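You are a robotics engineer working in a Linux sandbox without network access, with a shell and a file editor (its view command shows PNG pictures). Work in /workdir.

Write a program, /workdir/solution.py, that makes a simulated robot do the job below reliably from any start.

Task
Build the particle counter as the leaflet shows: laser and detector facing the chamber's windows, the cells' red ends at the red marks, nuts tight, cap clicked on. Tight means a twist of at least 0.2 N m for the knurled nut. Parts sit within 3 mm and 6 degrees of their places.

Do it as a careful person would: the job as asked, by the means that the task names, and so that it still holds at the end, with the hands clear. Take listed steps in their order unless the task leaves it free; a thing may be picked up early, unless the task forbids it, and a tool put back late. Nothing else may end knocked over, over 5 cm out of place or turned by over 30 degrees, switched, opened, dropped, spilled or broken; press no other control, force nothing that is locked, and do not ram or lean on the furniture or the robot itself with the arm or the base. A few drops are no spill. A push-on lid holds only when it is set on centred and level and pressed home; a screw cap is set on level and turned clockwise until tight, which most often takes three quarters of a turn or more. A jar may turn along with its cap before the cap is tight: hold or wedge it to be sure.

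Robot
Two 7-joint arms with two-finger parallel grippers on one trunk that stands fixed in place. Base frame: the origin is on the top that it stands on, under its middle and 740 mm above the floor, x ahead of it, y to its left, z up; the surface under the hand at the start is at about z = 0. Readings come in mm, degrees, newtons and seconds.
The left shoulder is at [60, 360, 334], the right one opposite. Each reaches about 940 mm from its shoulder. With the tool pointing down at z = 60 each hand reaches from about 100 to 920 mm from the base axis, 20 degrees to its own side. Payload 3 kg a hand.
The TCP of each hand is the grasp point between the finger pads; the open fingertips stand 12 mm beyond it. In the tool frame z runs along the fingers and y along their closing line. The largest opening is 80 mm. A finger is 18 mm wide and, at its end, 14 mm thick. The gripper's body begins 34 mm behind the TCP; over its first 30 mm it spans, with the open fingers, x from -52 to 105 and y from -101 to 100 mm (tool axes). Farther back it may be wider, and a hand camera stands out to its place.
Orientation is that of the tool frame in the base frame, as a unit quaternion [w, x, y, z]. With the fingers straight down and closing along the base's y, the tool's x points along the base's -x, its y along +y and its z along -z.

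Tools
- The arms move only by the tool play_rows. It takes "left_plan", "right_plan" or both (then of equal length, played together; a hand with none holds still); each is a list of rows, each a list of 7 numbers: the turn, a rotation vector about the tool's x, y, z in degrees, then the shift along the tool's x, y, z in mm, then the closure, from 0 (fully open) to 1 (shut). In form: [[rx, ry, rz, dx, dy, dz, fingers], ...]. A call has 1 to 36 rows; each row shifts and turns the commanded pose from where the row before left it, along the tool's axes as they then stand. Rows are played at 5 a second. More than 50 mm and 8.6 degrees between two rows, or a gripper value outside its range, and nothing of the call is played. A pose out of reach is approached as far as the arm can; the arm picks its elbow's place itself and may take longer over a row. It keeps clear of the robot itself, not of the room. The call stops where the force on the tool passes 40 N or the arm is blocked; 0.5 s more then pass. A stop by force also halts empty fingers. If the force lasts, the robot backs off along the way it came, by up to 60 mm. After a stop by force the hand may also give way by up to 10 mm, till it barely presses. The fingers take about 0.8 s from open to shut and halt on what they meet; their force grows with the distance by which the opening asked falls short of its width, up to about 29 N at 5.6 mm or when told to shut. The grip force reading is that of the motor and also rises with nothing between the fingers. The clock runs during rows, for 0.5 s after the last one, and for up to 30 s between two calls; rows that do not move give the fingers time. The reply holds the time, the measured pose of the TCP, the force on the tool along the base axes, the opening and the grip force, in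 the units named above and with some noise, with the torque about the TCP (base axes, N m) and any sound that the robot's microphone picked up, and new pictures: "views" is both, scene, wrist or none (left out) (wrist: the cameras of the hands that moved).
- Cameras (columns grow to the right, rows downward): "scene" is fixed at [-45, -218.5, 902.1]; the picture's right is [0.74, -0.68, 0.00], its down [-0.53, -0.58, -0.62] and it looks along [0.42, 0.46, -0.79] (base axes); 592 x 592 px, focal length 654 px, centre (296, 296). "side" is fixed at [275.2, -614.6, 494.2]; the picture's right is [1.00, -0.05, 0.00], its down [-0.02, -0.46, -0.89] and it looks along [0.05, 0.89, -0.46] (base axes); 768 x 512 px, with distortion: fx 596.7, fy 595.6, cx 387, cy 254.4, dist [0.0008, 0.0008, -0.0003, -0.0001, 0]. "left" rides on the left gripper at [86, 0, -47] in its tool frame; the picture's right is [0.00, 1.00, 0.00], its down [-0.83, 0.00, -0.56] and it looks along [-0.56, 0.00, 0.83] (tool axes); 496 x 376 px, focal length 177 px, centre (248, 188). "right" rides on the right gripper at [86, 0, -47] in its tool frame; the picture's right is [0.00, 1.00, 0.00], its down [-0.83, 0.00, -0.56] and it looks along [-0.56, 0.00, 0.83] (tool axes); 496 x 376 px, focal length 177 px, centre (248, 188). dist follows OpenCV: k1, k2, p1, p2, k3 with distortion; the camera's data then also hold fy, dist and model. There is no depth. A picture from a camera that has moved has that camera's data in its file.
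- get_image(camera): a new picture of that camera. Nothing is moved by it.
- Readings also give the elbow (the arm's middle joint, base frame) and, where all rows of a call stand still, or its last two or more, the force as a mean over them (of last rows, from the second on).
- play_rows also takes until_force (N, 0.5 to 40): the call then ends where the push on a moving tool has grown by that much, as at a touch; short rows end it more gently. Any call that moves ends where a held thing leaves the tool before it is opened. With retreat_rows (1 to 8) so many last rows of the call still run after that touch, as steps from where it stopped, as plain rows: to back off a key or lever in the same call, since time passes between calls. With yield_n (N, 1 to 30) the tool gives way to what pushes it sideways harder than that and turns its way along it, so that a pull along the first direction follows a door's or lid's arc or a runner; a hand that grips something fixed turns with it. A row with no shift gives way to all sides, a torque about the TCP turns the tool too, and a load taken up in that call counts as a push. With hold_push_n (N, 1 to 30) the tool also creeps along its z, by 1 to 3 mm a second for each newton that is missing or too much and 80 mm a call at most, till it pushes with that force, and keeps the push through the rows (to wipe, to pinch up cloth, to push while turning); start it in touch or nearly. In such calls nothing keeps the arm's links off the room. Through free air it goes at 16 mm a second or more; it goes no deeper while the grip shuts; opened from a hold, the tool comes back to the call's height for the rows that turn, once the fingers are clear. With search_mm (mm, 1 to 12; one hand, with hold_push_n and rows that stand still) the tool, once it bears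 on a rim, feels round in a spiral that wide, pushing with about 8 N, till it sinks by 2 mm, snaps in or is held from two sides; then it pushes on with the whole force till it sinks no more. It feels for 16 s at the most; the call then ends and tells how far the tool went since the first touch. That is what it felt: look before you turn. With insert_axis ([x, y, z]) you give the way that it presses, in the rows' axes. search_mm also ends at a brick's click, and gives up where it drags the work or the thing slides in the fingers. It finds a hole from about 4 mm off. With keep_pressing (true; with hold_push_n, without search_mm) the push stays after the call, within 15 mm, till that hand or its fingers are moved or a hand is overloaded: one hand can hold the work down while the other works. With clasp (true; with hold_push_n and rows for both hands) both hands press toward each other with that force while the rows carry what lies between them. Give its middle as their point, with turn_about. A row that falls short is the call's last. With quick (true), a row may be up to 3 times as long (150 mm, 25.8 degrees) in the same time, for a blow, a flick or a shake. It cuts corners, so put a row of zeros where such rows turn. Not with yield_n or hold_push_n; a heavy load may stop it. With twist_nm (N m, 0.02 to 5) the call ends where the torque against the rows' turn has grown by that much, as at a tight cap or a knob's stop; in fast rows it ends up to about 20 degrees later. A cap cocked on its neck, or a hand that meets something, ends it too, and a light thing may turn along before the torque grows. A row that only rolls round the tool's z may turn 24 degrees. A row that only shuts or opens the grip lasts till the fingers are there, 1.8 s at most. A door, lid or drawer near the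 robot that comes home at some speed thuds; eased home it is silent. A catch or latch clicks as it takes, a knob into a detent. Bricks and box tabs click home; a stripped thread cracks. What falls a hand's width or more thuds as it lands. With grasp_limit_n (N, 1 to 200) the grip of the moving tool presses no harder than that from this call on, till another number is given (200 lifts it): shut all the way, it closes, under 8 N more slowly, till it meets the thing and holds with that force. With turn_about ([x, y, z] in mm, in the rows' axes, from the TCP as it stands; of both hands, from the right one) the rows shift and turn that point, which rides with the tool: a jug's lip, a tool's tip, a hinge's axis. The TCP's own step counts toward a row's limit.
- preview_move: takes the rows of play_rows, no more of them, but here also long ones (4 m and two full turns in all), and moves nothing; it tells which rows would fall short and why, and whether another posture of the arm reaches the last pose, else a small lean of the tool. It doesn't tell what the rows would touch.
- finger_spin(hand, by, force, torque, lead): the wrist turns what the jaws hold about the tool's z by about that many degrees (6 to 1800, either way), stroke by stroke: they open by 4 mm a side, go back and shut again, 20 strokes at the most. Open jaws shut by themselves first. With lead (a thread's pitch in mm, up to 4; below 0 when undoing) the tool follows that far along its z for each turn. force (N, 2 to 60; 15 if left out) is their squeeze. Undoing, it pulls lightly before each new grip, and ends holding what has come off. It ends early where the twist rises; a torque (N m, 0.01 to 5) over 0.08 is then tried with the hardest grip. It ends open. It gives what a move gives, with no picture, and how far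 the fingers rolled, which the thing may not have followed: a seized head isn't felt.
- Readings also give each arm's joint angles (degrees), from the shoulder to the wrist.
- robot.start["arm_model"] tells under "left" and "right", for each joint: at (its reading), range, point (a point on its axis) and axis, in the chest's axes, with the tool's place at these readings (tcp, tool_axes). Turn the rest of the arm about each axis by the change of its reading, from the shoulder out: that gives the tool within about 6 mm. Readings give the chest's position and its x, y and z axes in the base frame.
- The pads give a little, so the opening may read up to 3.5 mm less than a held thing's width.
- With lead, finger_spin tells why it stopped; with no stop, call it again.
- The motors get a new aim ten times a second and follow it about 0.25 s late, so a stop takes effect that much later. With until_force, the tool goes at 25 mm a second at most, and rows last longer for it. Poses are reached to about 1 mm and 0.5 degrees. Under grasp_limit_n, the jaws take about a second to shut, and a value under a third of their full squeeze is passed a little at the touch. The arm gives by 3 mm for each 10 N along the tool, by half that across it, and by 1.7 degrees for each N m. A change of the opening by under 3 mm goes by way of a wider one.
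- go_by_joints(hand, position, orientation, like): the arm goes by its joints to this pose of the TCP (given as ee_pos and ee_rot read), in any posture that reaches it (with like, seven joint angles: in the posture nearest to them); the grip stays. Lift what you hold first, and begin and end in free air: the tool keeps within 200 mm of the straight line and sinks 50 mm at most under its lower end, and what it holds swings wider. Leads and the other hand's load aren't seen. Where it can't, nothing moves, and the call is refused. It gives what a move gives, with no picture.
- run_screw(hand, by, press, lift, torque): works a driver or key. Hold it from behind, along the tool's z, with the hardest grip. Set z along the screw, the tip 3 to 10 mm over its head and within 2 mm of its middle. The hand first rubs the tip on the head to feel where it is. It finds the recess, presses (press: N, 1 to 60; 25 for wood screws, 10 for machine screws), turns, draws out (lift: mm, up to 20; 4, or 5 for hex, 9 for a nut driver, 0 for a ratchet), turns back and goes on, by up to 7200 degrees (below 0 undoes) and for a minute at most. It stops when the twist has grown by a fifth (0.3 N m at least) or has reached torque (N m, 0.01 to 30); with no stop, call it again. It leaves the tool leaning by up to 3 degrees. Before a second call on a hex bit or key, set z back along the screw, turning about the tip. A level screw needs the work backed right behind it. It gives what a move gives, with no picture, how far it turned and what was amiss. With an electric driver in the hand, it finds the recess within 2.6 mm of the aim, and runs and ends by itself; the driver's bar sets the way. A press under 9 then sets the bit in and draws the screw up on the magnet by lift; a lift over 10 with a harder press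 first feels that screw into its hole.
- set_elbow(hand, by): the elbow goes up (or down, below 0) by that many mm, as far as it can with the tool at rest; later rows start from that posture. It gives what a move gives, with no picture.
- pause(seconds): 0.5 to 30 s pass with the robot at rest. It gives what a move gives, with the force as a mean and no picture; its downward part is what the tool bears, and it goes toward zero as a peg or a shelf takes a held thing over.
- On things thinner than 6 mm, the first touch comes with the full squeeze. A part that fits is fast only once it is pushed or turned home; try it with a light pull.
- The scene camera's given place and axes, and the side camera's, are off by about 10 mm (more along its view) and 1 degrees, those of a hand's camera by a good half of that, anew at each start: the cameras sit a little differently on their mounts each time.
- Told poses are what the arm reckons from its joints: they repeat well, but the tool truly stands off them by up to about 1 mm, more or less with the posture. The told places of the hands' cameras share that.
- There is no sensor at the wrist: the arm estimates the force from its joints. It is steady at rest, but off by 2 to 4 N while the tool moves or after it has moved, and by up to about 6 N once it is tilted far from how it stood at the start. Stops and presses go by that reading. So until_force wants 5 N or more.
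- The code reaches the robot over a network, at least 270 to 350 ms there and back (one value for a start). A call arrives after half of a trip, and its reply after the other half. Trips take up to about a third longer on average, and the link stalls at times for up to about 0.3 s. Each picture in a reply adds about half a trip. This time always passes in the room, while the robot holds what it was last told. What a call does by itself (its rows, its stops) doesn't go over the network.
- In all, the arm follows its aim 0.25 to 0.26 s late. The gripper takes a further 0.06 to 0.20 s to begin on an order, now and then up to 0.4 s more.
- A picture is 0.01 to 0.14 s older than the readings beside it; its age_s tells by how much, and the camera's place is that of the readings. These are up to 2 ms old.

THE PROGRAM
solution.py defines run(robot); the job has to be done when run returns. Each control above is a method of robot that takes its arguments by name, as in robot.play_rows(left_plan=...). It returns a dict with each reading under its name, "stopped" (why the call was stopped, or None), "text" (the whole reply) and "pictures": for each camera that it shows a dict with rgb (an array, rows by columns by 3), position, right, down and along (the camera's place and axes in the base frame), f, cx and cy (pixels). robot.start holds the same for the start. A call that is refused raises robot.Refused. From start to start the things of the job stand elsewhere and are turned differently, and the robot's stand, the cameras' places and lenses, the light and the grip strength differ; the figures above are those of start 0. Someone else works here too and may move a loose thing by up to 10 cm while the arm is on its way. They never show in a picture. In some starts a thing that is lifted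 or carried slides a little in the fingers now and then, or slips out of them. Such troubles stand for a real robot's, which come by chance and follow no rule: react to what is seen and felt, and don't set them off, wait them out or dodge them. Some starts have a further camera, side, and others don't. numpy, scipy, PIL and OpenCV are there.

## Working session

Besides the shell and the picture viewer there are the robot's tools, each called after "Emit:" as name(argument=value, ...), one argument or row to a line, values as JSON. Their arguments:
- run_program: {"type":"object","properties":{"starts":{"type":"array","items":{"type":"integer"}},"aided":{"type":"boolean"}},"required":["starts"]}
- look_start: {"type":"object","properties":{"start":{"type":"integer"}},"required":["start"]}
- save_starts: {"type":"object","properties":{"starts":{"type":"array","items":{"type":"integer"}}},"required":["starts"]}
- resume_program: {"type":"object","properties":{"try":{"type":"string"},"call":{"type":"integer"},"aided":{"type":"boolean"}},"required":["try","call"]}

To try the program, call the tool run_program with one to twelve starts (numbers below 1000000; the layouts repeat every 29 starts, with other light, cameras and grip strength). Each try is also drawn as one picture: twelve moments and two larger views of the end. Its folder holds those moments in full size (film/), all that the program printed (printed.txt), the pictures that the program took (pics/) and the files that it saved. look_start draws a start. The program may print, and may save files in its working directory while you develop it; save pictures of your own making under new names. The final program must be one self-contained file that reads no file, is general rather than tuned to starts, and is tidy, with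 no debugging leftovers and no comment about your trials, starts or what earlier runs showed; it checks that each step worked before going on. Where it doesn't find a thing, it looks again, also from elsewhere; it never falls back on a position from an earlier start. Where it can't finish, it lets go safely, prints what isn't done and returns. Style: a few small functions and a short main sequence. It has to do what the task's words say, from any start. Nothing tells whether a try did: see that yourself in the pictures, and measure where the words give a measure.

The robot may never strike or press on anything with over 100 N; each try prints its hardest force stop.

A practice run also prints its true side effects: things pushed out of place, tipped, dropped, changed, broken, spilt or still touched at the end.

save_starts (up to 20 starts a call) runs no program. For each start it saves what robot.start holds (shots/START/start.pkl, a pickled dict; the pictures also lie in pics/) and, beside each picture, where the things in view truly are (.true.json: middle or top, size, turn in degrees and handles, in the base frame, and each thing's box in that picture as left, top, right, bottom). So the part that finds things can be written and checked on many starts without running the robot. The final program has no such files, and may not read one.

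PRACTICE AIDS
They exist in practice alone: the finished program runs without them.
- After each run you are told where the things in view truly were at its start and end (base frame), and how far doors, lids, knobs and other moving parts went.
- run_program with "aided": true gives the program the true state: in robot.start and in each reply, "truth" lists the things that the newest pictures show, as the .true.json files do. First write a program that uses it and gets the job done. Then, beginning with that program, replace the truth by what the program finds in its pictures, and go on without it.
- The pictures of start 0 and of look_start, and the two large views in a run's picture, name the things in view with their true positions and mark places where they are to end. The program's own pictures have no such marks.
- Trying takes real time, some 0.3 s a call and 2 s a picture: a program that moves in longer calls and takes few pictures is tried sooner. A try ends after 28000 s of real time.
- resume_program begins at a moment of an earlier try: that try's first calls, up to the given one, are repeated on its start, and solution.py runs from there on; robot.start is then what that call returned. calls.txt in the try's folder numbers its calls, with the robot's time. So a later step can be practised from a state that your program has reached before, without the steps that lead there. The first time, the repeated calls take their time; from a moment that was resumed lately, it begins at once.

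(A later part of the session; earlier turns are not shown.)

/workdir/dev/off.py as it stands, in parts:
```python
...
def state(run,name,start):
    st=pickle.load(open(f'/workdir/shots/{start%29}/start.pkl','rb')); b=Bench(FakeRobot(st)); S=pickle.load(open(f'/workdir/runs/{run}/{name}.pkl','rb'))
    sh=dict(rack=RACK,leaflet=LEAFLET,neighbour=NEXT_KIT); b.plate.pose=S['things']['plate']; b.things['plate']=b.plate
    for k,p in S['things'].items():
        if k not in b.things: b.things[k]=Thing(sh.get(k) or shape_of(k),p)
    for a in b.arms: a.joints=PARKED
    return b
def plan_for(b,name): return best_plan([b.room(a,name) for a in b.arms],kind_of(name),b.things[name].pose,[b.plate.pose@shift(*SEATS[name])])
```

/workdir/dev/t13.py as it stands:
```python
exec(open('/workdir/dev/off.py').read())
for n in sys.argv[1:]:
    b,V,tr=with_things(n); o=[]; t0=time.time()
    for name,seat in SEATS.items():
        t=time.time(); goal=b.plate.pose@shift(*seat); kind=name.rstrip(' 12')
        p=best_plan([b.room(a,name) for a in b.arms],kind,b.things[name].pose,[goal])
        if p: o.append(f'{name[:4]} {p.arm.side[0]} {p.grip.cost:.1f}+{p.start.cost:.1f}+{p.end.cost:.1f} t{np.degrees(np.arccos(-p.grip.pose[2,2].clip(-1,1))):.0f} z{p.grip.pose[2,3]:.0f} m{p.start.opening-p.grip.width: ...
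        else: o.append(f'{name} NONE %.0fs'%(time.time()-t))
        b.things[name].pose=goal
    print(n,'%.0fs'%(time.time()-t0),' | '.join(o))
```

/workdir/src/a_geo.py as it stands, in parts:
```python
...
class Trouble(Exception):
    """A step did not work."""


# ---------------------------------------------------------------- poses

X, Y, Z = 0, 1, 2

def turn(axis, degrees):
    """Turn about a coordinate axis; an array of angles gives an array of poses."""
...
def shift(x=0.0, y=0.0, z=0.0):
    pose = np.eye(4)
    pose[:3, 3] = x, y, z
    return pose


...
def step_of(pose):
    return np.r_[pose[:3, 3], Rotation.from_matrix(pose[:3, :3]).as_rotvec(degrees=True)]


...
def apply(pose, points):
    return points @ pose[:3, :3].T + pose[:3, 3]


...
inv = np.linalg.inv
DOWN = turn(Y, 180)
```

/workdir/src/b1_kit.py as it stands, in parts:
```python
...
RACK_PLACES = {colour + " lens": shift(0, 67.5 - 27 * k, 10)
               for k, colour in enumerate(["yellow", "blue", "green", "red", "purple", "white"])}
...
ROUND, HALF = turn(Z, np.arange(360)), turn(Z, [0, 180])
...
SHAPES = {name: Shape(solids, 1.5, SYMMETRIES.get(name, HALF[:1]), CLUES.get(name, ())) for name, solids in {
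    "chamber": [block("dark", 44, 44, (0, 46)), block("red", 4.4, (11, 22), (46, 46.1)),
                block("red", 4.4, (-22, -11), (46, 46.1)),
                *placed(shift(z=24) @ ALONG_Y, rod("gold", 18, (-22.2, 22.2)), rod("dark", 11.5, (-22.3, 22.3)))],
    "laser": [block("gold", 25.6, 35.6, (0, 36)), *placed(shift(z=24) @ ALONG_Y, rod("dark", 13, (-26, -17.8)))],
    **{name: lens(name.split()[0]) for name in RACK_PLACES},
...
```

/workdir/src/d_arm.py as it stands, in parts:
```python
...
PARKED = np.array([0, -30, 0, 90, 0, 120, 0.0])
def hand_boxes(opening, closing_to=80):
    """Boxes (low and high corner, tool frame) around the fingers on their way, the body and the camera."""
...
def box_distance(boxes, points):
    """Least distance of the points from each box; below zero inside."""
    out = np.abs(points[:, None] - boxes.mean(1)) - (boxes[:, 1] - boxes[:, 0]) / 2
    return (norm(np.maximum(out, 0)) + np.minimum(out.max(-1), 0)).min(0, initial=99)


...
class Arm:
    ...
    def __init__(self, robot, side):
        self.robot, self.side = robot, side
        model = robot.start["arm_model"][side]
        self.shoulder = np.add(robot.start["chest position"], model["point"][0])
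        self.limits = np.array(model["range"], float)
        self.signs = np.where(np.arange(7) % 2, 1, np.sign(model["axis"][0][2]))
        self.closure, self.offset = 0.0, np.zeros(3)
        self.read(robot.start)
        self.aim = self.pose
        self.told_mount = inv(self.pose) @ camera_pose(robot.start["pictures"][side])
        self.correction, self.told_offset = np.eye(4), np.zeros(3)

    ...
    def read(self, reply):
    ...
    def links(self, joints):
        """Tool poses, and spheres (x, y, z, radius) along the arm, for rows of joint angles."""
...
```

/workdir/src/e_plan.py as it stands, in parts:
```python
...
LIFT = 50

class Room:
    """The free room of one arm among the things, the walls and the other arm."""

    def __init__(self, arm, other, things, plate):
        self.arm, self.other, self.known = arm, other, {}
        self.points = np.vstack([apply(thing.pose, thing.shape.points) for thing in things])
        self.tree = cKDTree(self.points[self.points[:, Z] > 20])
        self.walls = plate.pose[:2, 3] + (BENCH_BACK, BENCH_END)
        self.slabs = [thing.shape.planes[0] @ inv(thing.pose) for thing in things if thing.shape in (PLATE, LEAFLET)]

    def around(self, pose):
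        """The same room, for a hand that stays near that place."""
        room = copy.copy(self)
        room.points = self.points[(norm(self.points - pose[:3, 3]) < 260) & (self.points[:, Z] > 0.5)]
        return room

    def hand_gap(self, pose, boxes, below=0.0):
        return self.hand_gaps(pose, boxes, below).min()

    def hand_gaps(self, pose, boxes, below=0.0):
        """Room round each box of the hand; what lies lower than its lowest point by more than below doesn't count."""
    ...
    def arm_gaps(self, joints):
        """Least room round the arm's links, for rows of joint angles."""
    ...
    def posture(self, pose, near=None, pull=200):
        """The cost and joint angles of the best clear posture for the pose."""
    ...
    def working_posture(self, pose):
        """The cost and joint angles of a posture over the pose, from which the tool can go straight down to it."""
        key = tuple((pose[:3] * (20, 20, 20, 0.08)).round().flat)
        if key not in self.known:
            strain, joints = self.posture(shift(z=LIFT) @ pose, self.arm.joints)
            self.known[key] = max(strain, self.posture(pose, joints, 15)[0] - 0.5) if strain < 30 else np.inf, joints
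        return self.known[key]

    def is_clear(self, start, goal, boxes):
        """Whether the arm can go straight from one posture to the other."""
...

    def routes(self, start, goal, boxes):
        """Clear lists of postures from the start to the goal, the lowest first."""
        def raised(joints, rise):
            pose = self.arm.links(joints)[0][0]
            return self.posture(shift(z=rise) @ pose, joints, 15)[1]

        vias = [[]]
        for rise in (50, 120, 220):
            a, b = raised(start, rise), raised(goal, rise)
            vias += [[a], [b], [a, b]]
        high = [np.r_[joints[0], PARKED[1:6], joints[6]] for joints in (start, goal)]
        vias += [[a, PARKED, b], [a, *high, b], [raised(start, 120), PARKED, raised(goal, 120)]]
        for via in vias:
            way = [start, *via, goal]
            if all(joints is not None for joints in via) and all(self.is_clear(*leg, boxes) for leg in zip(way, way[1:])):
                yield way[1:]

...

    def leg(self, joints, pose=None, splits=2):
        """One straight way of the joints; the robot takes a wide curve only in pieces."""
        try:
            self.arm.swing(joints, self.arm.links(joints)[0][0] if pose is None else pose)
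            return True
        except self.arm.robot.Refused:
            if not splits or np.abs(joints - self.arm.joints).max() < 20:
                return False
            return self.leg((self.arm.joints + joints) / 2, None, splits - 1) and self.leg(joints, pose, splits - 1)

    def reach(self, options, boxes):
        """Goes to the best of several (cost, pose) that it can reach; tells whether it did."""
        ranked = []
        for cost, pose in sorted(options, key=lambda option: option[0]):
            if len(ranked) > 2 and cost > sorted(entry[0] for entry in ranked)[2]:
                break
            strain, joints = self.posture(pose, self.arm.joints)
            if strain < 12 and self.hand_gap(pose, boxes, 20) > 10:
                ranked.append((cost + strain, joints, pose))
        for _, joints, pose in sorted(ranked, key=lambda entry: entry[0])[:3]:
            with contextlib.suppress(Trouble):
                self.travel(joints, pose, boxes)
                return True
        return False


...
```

```bash
cd /workdir; cat > src/f0_grip.py <<'E'
# ---------------------------------------------------------------- grips
# Pairs of faces that the pads can hold: their middle, the part's axis that runs from one to the other,
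# their distance, and their half extents across that axis.

FACES = {
    "chamber": [((0, 0, 23), axis, 44 + 2 * (axis == Z), 21, 21) for axis in (X, Y, Z)],
    "laser": [((0, 0, 18), X, 25.6, 17, 17), ((0, -4.1, 24), Y, 43.8, 5, 5), ((0, 0, 18), Z, 36, 12, 17)],
    **{name: [((0, 0, 21), X, 34, 4, 21), ((0, 0, 21), Z, 42, 17, 4)] for name in RACK_PLACES},
    "sleeve": [((0, 0, 17.1), Y, 26, 0, 5.6), ((0, 0, 11.4), Z, 22.8, 6, 6)],
    "jet": [((0, 0, 19.4), Y, 15.6, 0, 5.9), ((0, 0, 20), Z, 40, 2, 2)],
    "cap": [((0, 0, 7), Y, 13.8, 0, 7)],
    "cell": [((0, 0, 9), X, 17.8, 12, 0), ((0, 0, 9), Y, 64, 5, 5)],
    "spacer": [((0, 0, 7), Y, 14.8, 0, 7)],
    "capsule": [((0, 0, 30), Y, 24.3, 0, 13), ((0, 0, 27.5), Z, 55, 2, 2)],
    "pump": [((0, 0, 13), X, 43.7, 11, 13), ((0, 0, 13), Y, 23.7, 16, 13), ((9.2, 0, 22), Z, 43.8, 8, 8)],
    "board": [((9, 0, 6.6), Y, 33.8, 10.7, 5.1)],
    "nut": [((0, 0, 10), Y, 26.7, 0, 4), ((0, 0, 7), Z, 14.1, 6, 6)],
}

Grip = collections.namedtuple("Grip", "cost pose width")
Stop = collections.namedtuple("Stop", "cost pose opening joints")
Plan = collections.namedtuple("Plan", "cost arm grip start end")


def grips_on(middle, axis, width, *extents):
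    """Grips on a pair of faces from all round: the best for each depth, as far as the pads still hold."""
    frame = shift(*middle) @ (turn(Z, 90), np.eye(4), turn(X, 90))[axis]
    points = np.array([(u, 0, z) for u, z in itertools.product(*(np.linspace(-e, e, 11) for e in extents))])
    offsets = np.array([[shift(aside, 0, -back) for aside in (0, -3, 3, -6, 6)] for back in np.arange(0, 33, 1.5)])
    poses = (turn(Y, np.arange(0, 360, 15)) @ DOWN)[:, None, None] @ offsets
    u, _, z = np.moveaxis((points - poses[..., None, :3, 3]) @ poses[..., :3, :3], -1, 0)
    held = (ndtr(8.5 - np.abs(u)) * ndtr(9 - np.abs(z - 2.5))).mean(-1)
    costs = 6 * (1 - held / held.max()) ** 2 + 0.05 * np.arange(5) + 0.002 * np.abs(offsets[..., Z, 3] + 12)
    useful = (held > 0.2 * held.max()) & (costs <= costs.min(-1, keepdims=True) + np.ptp(extents) * 0.1 * (np.arange(5) > 2))
    return [Grip(cost, frame @ pose, width) for cost, pose in zip(costs[useful], poses[useful])]


@functools.lru_cache(None)
def grips(kind):
    """The ways to hold a part, as tool poses in its frame."""
    shape, found = SHAPES[kind], []
    for face in FACES[kind]:
        turned = inv(shift(*face[0])) @ shape.symmetries @ shift(*face[0])
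        flips = HALF[:1 if (turned[:, face[1], face[1]] < -0.99).any() else 2]
        found += [grip._replace(pose=grip.pose @ flip) for grip in grips_on(*face) for flip in flips]
    return [grip for grip in found
            if box_distance(hand_boxes(grip.width + 3), apply(inv(grip.pose), shape.edge_points)).min() > 0.8]


def variants(shape, pose):
    """The poses that look like this one; a round part is first rolled about its axis till its x is level."""
    if len(shape.symmetries) <= 2:
        return pose @ shape.symmetries
    rolled = pose @ shape.symmetries[:360]
    return rolled[np.argmin(np.abs(rolled[:, Z, X]) - 0.02 * rolled[:, X, X])] @ shape.symmetries[::15]


def slant(poses):
    """How awkwardly tool poses lean."""
    usable = (poses[..., Z, Z] < -0.45) & (np.abs(poses[..., Z, Y]) < 0.3)
    return np.where(usable, (1 + poses[..., Z, Z]) * 9 + 12 * poses[..., Z, Y] ** 2, np.inf)


def stops(room, poses, width, most, limit):
    """The tool poses at which the hand has room to come down and work its fingers, the cheapest first."""
    found, boxes = [], hand_boxes(width + 5, width)
    for cost, pose in zip(slant(poses), poses):
        if cost < limit:
            gaps = room.hand_gaps(shift(z=-1.2) @ pose, boxes)
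            if gaps.min() > 0.3:
                cost += max(1 - gaps.min() / 7, 0) ** 2 * 3
                found.append(Stop(cost, pose, width + np.clip(2.5 + gaps[:6].min(), 5, most), None))
    return sorted(found, key=lambda stop: stop.cost)


def best_stop(room, options, limit):
    """The cheapest stop, counting the arm's posture over it and at it."""
    best = Stop(limit, None, None, None)
    for stop in options:
        if stop.cost < best.cost:
            strain, joints = room.working_posture(stop.pose)
            if stop.cost + strain < best.cost:
                best = stop._replace(cost=stop.cost + strain, joints=joints)
    return best


def best_plan(rooms, kind, start, goals, limit=25):
    """The arm, the grip and the tool poses that bring a part from its start to one of the goals."""
    starts, ends = variants(SHAPES[kind], start), np.vstack([variants(SHAPES[kind], goal) for goal in goals])
    here, there = rooms[0].around(start), rooms[0].around(goals[0])
    ranked = [(grip.cost + slant(starts @ grip.pose).min() + slant(ends @ grip.pose).min(), grip) for grip in grips(kind)]
    best, enough = Plan(limit, None, None, None, None), limit
    for least, grip in sorted(ranked, key=lambda entry: entry[0]):
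        if least > enough:
            break
        last = stops(there, ends @ grip.pose, grip.width, 12, best.cost - grip.cost)
        first = last and stops(here, starts @ grip.pose, grip.width, 20, best.cost - grip.cost - last[0].cost)
        for room in rooms if first else []:
            begin = best_stop(room, first, best.cost - grip.cost - last[0].cost)
            if begin.joints is not None:
                end = best_stop(room, last, best.cost - grip.cost - begin.cost)
                if end.joints is not None:
                    best = Plan(grip.cost + begin.cost + end.cost, room.arm, grip, begin, end)
                    enough = min(enough, (least + best.cost - 0.5) / 2)
    return best if best.arm else None


E
python - <<'E'
s=open('/workdir/src/e_plan.py').read()
s=s.replace("self.arm, self.other, self.known = arm, other, {}","self.arm, self.other = arm, other + (0, 0, 0, 28)\n        self.known = {rough(pose): (np.inf, None) for pose in arm.barred}")
s=s.replace("        key = tuple((pose[:3] * (20, 20, 20, 0.08)).round().flat)\n","        key = rough(pose)\n")
s=s.replace("class Room:",'''def rough(pose):
    return tuple((pose[:3] * (10, 10, 10, 0.06)).round().flat)


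class Room:''')
s=s.replace('''            self.known[key] = max(strain, self.posture(pose, joints, 15)[0] - 0.5) if strain < 30 else np.inf, joints
''','''            if strain < 30:
                strain = max(strain, self.posture(pose, joints, 15)[0] - 0.5)
            if strain < 30 and self.hand_gap(shift(z=LIFT) @ pose, hand_boxes(40)) < 1:
                strain = np.inf
            self.known[key] = strain, joints
''')
a=s.index("    def routes("); b=s.index("    def leg(")
s=s[:a]+'''    def exits(self, joints, boxes):
        """The posture, and those above and in front of it that can be reached straight from it."""
        pose, inward = self.arm.links(joints)[0][0], np.sign(self.arm.shoulder[Y])
        steps = [(0, 0, 50), (0, 0, 120), (0, 0, 220), (-80, 0, 120), (90, 0, 30), (150, 0, 130), (120, 120 * inward, 90)]
        moved = [self.posture(shift(*step) @ pose, joints, 25)[1] for step in steps]
        return [[]] + [[via] for via in moved if via is not None and self.is_clear(joints, via, boxes)]

    def routes(self, start, goal, boxes):
        """Clear lists of postures from the start to the goal, the shortest first."""
        if self.is_clear(start, goal, boxes):
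            yield [goal]
        high = [np.r_[joints[0], PARKED[1:6], joints[6]] for joints in (start, goal)]
        ends = list(itertools.product(self.exits(start, boxes), self.exits(goal, boxes)))
        for middle in [], [(high[0] + high[1]) / 2], high, [PARKED]:
            ways = [([start, *a][-1:] + middle + [*b, goal][:1], a + middle + b + [goal]) for a, b in ends]
            ways.sort(key=lambda way: np.sum(np.abs(np.diff([start, *way[1]], axis=0))[:, :6].max(1) + 10))
            clear = (way for across, way in ways
                     if len(way) > 1 and all(self.is_clear(*leg, boxes) for leg in zip(across, across[1:])))
            yield from itertools.islice(clear, 2)

    def travel(self, joints, pose, boxes):
        """Brings the arm into the posture, which gives the pose, by a clear way."""
        for _ in range(2):
            start = self.arm.joints
            for way in self.routes(start, joints, boxes):
                if all(self.leg(via, pose if via is joints else None) for via in way):
                    return
                if start is not self.arm.joints:
                    break
        raise NoWay("the %s arm finds no way" % self.arm.side)

'''+s[b:]
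s=s.replace("with contextlib.suppress(Trouble):","with contextlib.suppress(NoWay):")
open('/workdir/src/e_plan.py','w').write(s)
s=open('/workdir/src/d_arm.py').read()
s=s.replace("self.closure, self.offset = 0.0, np.zeros(3)","self.closure, self.offset, self.barred = 0.0, np.zeros(3), []")
open('/workdir/src/d_arm.py','w').write(s)
s=open('/workdir/src/a_geo.py').read()
s=s.replace('''    """A step did not work."""
''','''    """A step did not work."""


class NoWay(Trouble):
    """An arm cannot get to a pose."""
''')
open('/workdir/src/a_geo.py','w').write(s)
E
cat > dev/t11.py <<'E'
exec(open('/workdir/dev/off.py').read())
for k in FACES:
    if 'lens' in k and k[0]!='w': continue
    t=time.time(); G=grips(k); print(k,len(G),'%.1fs'%(time.time()-t),end=' | ')
print()
for st,name in [('survey','chamber'),('cap','cell 1'),('cap','cell 2')]:
    b=state('013_start9',st,9); print(name,step_of(b.things[name].pose)); t=time.time()
    p=plan_for(b,name); print(time.time()-t)
    if p: print(p.arm.side,p.cost,p.start.joints,p.start.pose[:3,2],b.room(p.arm).arm_gaps(p.start.joints[None]), [len(r) for r in b.room(p.arm).routes(PARKED,p.start.joints,hand_boxes(80))],time.time()-t)
E
timeout 280 python dev/t11.py & timeout 280 python dev/t13.py E13 E8; wait
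```

```text
chamber 2088 1.0s | laser 3376 1.2s | white lens 2364 0.6s | sleeve 1030 0.5s | jet 934 0.6s | cap 520 0.1s | cell 1144 1.1s | spacer 520 0.1s | capsule 1150 1.1s | pump 3158 2.1s | board 370 0.8s | nut 1064 0.4s | 
chamber [226.93 331.9    0.    -0.    -0.   153.9 ]
0.7321345806121826
right 1.440223646030653 [61.8  46.67 14.37 89.19  6.52 43.2  93.  ] [-0.23  0.11 -0.97] [9.56] [1, 2, 2, 2, 3, 4, 4, 2, 3] 1.4186146259307861
cell 1 [ 252.2  -127.84   -0.1     0.     -0.    -41.4 ]
27.80306577682495
left 5.3950395046749815 [ 52.72  28.33  14.02 121.02  -0.62  45.07 -65.  ] [-0.19  0.17 -0.97] [50.] [1, 2, 2, 2, 3, 3, 4, 2, 3] 28.59889531135559
cell 2 [ 146.35 -242.78   -0.1    -0.     -0.   -161.68]
29.13722038269043
left 5.576760113509801 [  73.66   31.32    5.89  123.78  -25.44   11.15 -149.  ] [ 0.08 -0.25 -0.97] [8.41] [2, 2, 3, 3, 4, 4, 3, 3] 31.380444049835205
```

```bash
cd /workdir; ls; wc -l src/*.py dev/*.py; cat mk.sh; cat src/a_geo.py src/b05_shapes.py
```

```text
__pycache__
dev
mk.sh
pics
runs
shots
solution.py
src
start0
v
    86 src/a_geo.py
    32 src/b00_colours.py
   138 src/b05_shapes.py
   110 src/b1_kit.py
   134 src/c0_view.py
   211 src/c1_find.py
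   158 src/d_arm.py
   148 src/e_plan.py
   107 src/f0_grip.py
    93 src/g0_survey.py
    81 src/h_do.py
    48 dev/ba.py
    19 dev/chk.py
     9 dev/crop.py
    24 dev/cv.py
    15 dev/geo.py
    10 dev/kin.py
    86 dev/lib.py
    45 dev/lib0.py
    38 dev/logger.py
    61 dev/m_parts.py
    32 dev/m_plate.py
    11 dev/main1.py
    14 dev/main2.py
    63 dev/main_close.py
    17 dev/main_survey.py
     8 dev/mos.py
    48 dev/off.py
    18 dev/ortho.py
    45 dev/refine.py
    15 dev/sheet.py
    14 dev/show.py
    11 dev/t1.py
     7 dev/t10.py
     9 dev/t11.py
     3 dev/t12.py
    10 dev/t13.py
    25 dev/t2.py
    23 dev/t3.py
    13 dev/t4.py
    18 dev/t5.py
    12 dev/t6.py
    17 dev/t7.py
     7 dev/t8.py
    13 dev/t9.py
    13 dev/t_cal.py
    15 dev/tr.py
  2134 total
#!/bin/sh
cd /workdir; cat src/[a-k]*.py "$@" > solution.py; python -m py_compile solution.py && wc -l solution.py
"""Builds the particle counter of the leaflet.

Every thing is described by a few convex solids. The hand cameras find a thing by its colours and
fix its pose by its edges; grips and arm postures are chosen by their clearance from all that was seen.
Lengths are in mm, angles in degrees, poses are 4 x 4 matrices in the robot's base frame.
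"""
import collections
import contextlib
import copy
import functools
import itertools

import cv2
import numpy as np
from scipy import ndimage
from scipy.spatial import cKDTree
from scipy.spatial.transform import Rotation
from scipy.special import ndtr


class Trouble(Exception):
    """A step did not work."""


class NoWay(Trouble):
    """An arm cannot get to a pose."""


# ---------------------------------------------------------------- poses

X, Y, Z = 0, 1, 2


def turn(axis, degrees):
    """Turn about a coordinate axis; an array of angles gives an array of poses."""
    angle = np.radians(np.asarray(degrees, float))
    i, j = (axis + 1) % 3, (axis + 2) % 3
    pose = np.zeros(angle.shape + (4, 4))
    pose[..., axis, axis] = pose[..., 3, 3] = 1
    pose[..., i, i] = pose[..., j, j] = np.cos(angle)
    pose[..., j, i], pose[..., i, j] = np.sin(angle), -np.sin(angle)
    return pose


def shift(x=0.0, y=0.0, z=0.0):
    pose = np.eye(4)
    pose[:3, 3] = x, y, z
    return pose


def motion(step):
    """Pose from a shift and a rotation vector."""
    pose = shift(*step[:3])
    pose[:3, :3] = cv2.Rodrigues(np.radians(np.asarray(step[3:6], float)))[0]
    return pose


def step_of(pose):
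    return np.r_[pose[:3, 3], Rotation.from_matrix(pose[:3, :3]).as_rotvec(degrees=True)]


def nudged(pose, step):
    """The pose, shifted along the outer axes and turned about its own origin."""
    return shift(*pose[:3, 3]) @ motion(step) @ shift(*-pose[:3, 3]) @ pose


def gap(a, b):
    """Distance and angle between two poses."""
    step = step_of(inv(a) @ b)
    return norm(step[:3]), norm(step[3:])


def apply(pose, points):
    return points @ pose[:3, :3].T + pose[:3, 3]


def norm(vectors):
    return np.linalg.norm(vectors, axis=-1)


def unit(vectors):
    return vectors / np.maximum(norm(vectors), 1e-9)[..., None]


inv = np.linalg.inv
DOWN = turn(Y, 180)
# ---------------------------------------------------------------- shapes

FACETS = 24


def block(colour, x, y, z):
    """A box; each extent is a range, or a width about zero."""
    (x0, x1), (y0, y1) = (e if np.ndim(e) else (-e / 2, e / 2) for e in (x, y))
    return np.array([[(x0, y0, h), (x1, y0, h), (x1, y1, h), (x0, y1, h)] for h in z], float), colour


def rod(colour, width, z):
    """A round bar along z; two widths make a cone."""
    angle = np.arange(FACETS) * 2 * np.pi / FACETS
    return np.array([np.c_[np.cos(angle) * w / 2, np.sin(angle) * w / 2, np.full(FACETS, h)]
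                     for w, h in zip(np.resize(width, 2), z)]), colour


def placed(pose, *solids):
    return [(apply(pose, rings), colour) for rings, colour in solids]


def wall(colour, length, inner, z, thickness=2.5, bevel=2.2):
    """A wall along x whose inner face, at y = inner, leans back toward the top."""
    rings, _ = block(colour, length, (inner, inner + thickness), z)
    rings[1, :2, Y] += bevel
    return rings, colour


def socket(colour, x, y, z, thickness=2.5, bevel=2.2):
    """Four walls round an opening."""
    return [solid for k, (a, b) in enumerate([(x, y), (y, x)] * 2)
            for solid in placed(turn(Z, 90 * k), wall(colour, a + 2 * thickness, b / 2, z, thickness, bevel))]


class Shape:
    """Convex solids, with their planes and with points along their edges and on their skin."""

    def __init__(self, solids, spacing=1.5, symmetries=np.eye(4)[None], clues=()):
        self.symmetries = symmetries
        planes, edges, patches = [], [], []
        for number, ((low, high), _) in enumerate(solids):
            low2, high2 = np.roll(low, -1, 0), np.roll(high, -1, 0)
            sides = unit(np.cross(low2 - low, high - low))
            up = np.tile(unit(high.mean(0) - low.mean(0)), (len(low), 1))
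            normals, anchors = np.vstack([sides, -up[0], up[0]]), np.vstack([low, low[0], high[0]])
            planes.append(np.resize(np.c_[normals, -(normals * anchors).sum(1)], (FACETS + 2, 4)))
            edges += [np.stack(e, 1) for e in ((low, low2, sides, -up), (high, high2, sides, up),
                                               (low, high, sides, np.roll(sides, 1, 0)))]
            for a, b, c, normal in ((low, low2, high, sides), (high, low2, high2, sides),
                                    (low, low2, 0 * low + low.mean(0), -up), (high, high2, 0 * low + high.mean(0), up)):
                patches.append(np.c_[a, b, c, normal, np.full(len(low), number)])
        self.planes = np.array(planes)
        self.colours = np.array([COLOUR_NAMES.index(colour) for _, colour in solids])
        self.balls = np.array([[*r.mean((0, 1)), norm(r - r.mean((0, 1))).max()] for r, _ in solids])
        self.corners = np.vstack([rings.reshape(-1, 3) for rings, _ in solids])
        self.starts = np.cumsum([rings.size // 3 for rings, _ in solids])[:-1]
        self.middle = (self.corners.min(0) + self.corners.max(0)) / 2
        self.radius = norm(self.corners - self.middle).max()
        self.sample_edges(np.vstack(edges), spacing)
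        self.sample_skin(np.vstack(patches), spacing)
        self.points = np.vstack([self.edge_points, self.skin])
        self.clues = [(COLOUR_NAMES[np.bincount(self.skin_colours).argmax()], self.middle, self.radius), *clues]

    def sample_edges(self, edges, spacing):
        counts = (norm(edges[:, 1] - edges[:, 0]) / spacing).round().astype(int)
        start, end, *faces = np.repeat(edges, counts, 0).transpose(1, 0, 2)
        share = np.concatenate([(np.arange(n) + 0.5) / n for n in counts if n])
        points = start + (end - start) * share[:, None]
        free = self.depth_of(points) < 0.05
        self.edge_points, self.edge_ways = points[free], unit(end - start)[free]
        self.edge_faces = np.array(faces)[:, free]

    def sample_skin(self, patches, spacing):
        a, b, c = patches[:, :3], patches[:, 3:6], patches[:, 6:9]
        area = np.cumsum(norm(np.cross(b - a, c - a)) / 2)
        k = np.searchsorted(area, np.arange(0, area[-1], 4 * spacing ** 2))
        weights = np.random.default_rng(0).dirichlet((1, 1, 1), len(k))
        points, normals = (np.stack([a[k], b[k], c[k]], 1) * weights[..., None]).sum(1), patches[k, 9:12]
        free = np.random.default_rng(0).permutation(np.flatnonzero(self.depth_of(points + 0.02 * normals) < 0))
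        self.skin, self.skin_normals = points[free], normals[free]
        self.skin_colours = self.colours[patches[k, 12].astype(int)][free]

    def nearest(self, pose, like):
        """Of the poses that look like the first, the one that is turned most like the second."""
        return pose @ self.symmetries[(self.symmetries[:, :3, :3] * (inv(pose) @ like)[:3, :3]).sum((1, 2)).argmax()]

    def angle_between(self, a, b):
        """The least turn that makes one pose look like the other."""
        return gap(self.nearest(a, b), b)[1]

    def resting(self, pose, level):
        """The pose, lowered or raised till the shape touches that level."""
        return shift(z=level - apply(pose, self.corners)[:, Z].min()) @ pose

    def depth_of(self, points):
        """How deep the points lie inside."""
        return np.max([-(points @ p[:, :3].T + p[:, 3]).max(1) for p in self.planes], 0)

    def hits(self, origin, rays):
        """Ray numbers, distances, solids and normals of all meetings with the unit rays."""
        offsets = self.balls[:, :3] - origin
        ray, solid = np.nonzero((offsets ** 2).sum(1) - (rays @ offsets.T) ** 2 < self.balls[:, 3] ** 2)
        slope = np.einsum("npk,nk->np", self.planes[solid, :, :3], rays[ray])
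        reach = -(self.planes @ np.r_[origin, 1])[solid] / np.where(slope == 0, 1e-12, slope)
        entries = np.where(slope < 0, reach, -1e9)
        entry = entries.max(1)
        met = (entry > 0) & (entry < np.where(slope >= 0, reach, 1e9).min(1))
        return ray[met], entry[met], solid[met], self.planes[solid, entries.argmax(1), :3][met]


class Thing:
    def __init__(self, shape, pose=None):
        self.shape, self.pose = shape, pose

    @property
    def middle(self):
        return apply(self.pose, self.shape.middle)


def cast(things, origin, rays):
    """Distance, owner, colour and normal of what each ray meets first; owner -1 is the table."""
    with np.errstate(divide="ignore"):
        depth = np.where(rays[:, Z] < 0, -origin[Z] / rays[:, Z], 1e5)
    owner, colour, normal = np.full(len(rays), -1), np.full(len(rays), WOOD), np.tile([0, 0, 1.0], (len(rays), 1))
    for number, thing in enumerate(things):
        offset, turned = thing.middle - origin, thing.pose[:3, :3]
        near = np.flatnonzero(offset @ offset - (rays @ offset) ** 2 < thing.shape.radius ** 2)
        if len(near):
            ray, distance, solid, facing = thing.shape.hits((origin - thing.pose[:3, 3]) @ turned, rays[near] @ turned)
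            order = np.argsort(-distance)
            order = order[distance[order] < depth[near[ray[order]]]]
            k = near[ray[order]]
            depth[k], owner[k] = distance[order], number
            colour[k], normal[k] = thing.shape.colours[solid[order]], facing[order] @ turned.T
    return depth, owner, colour, normal
```

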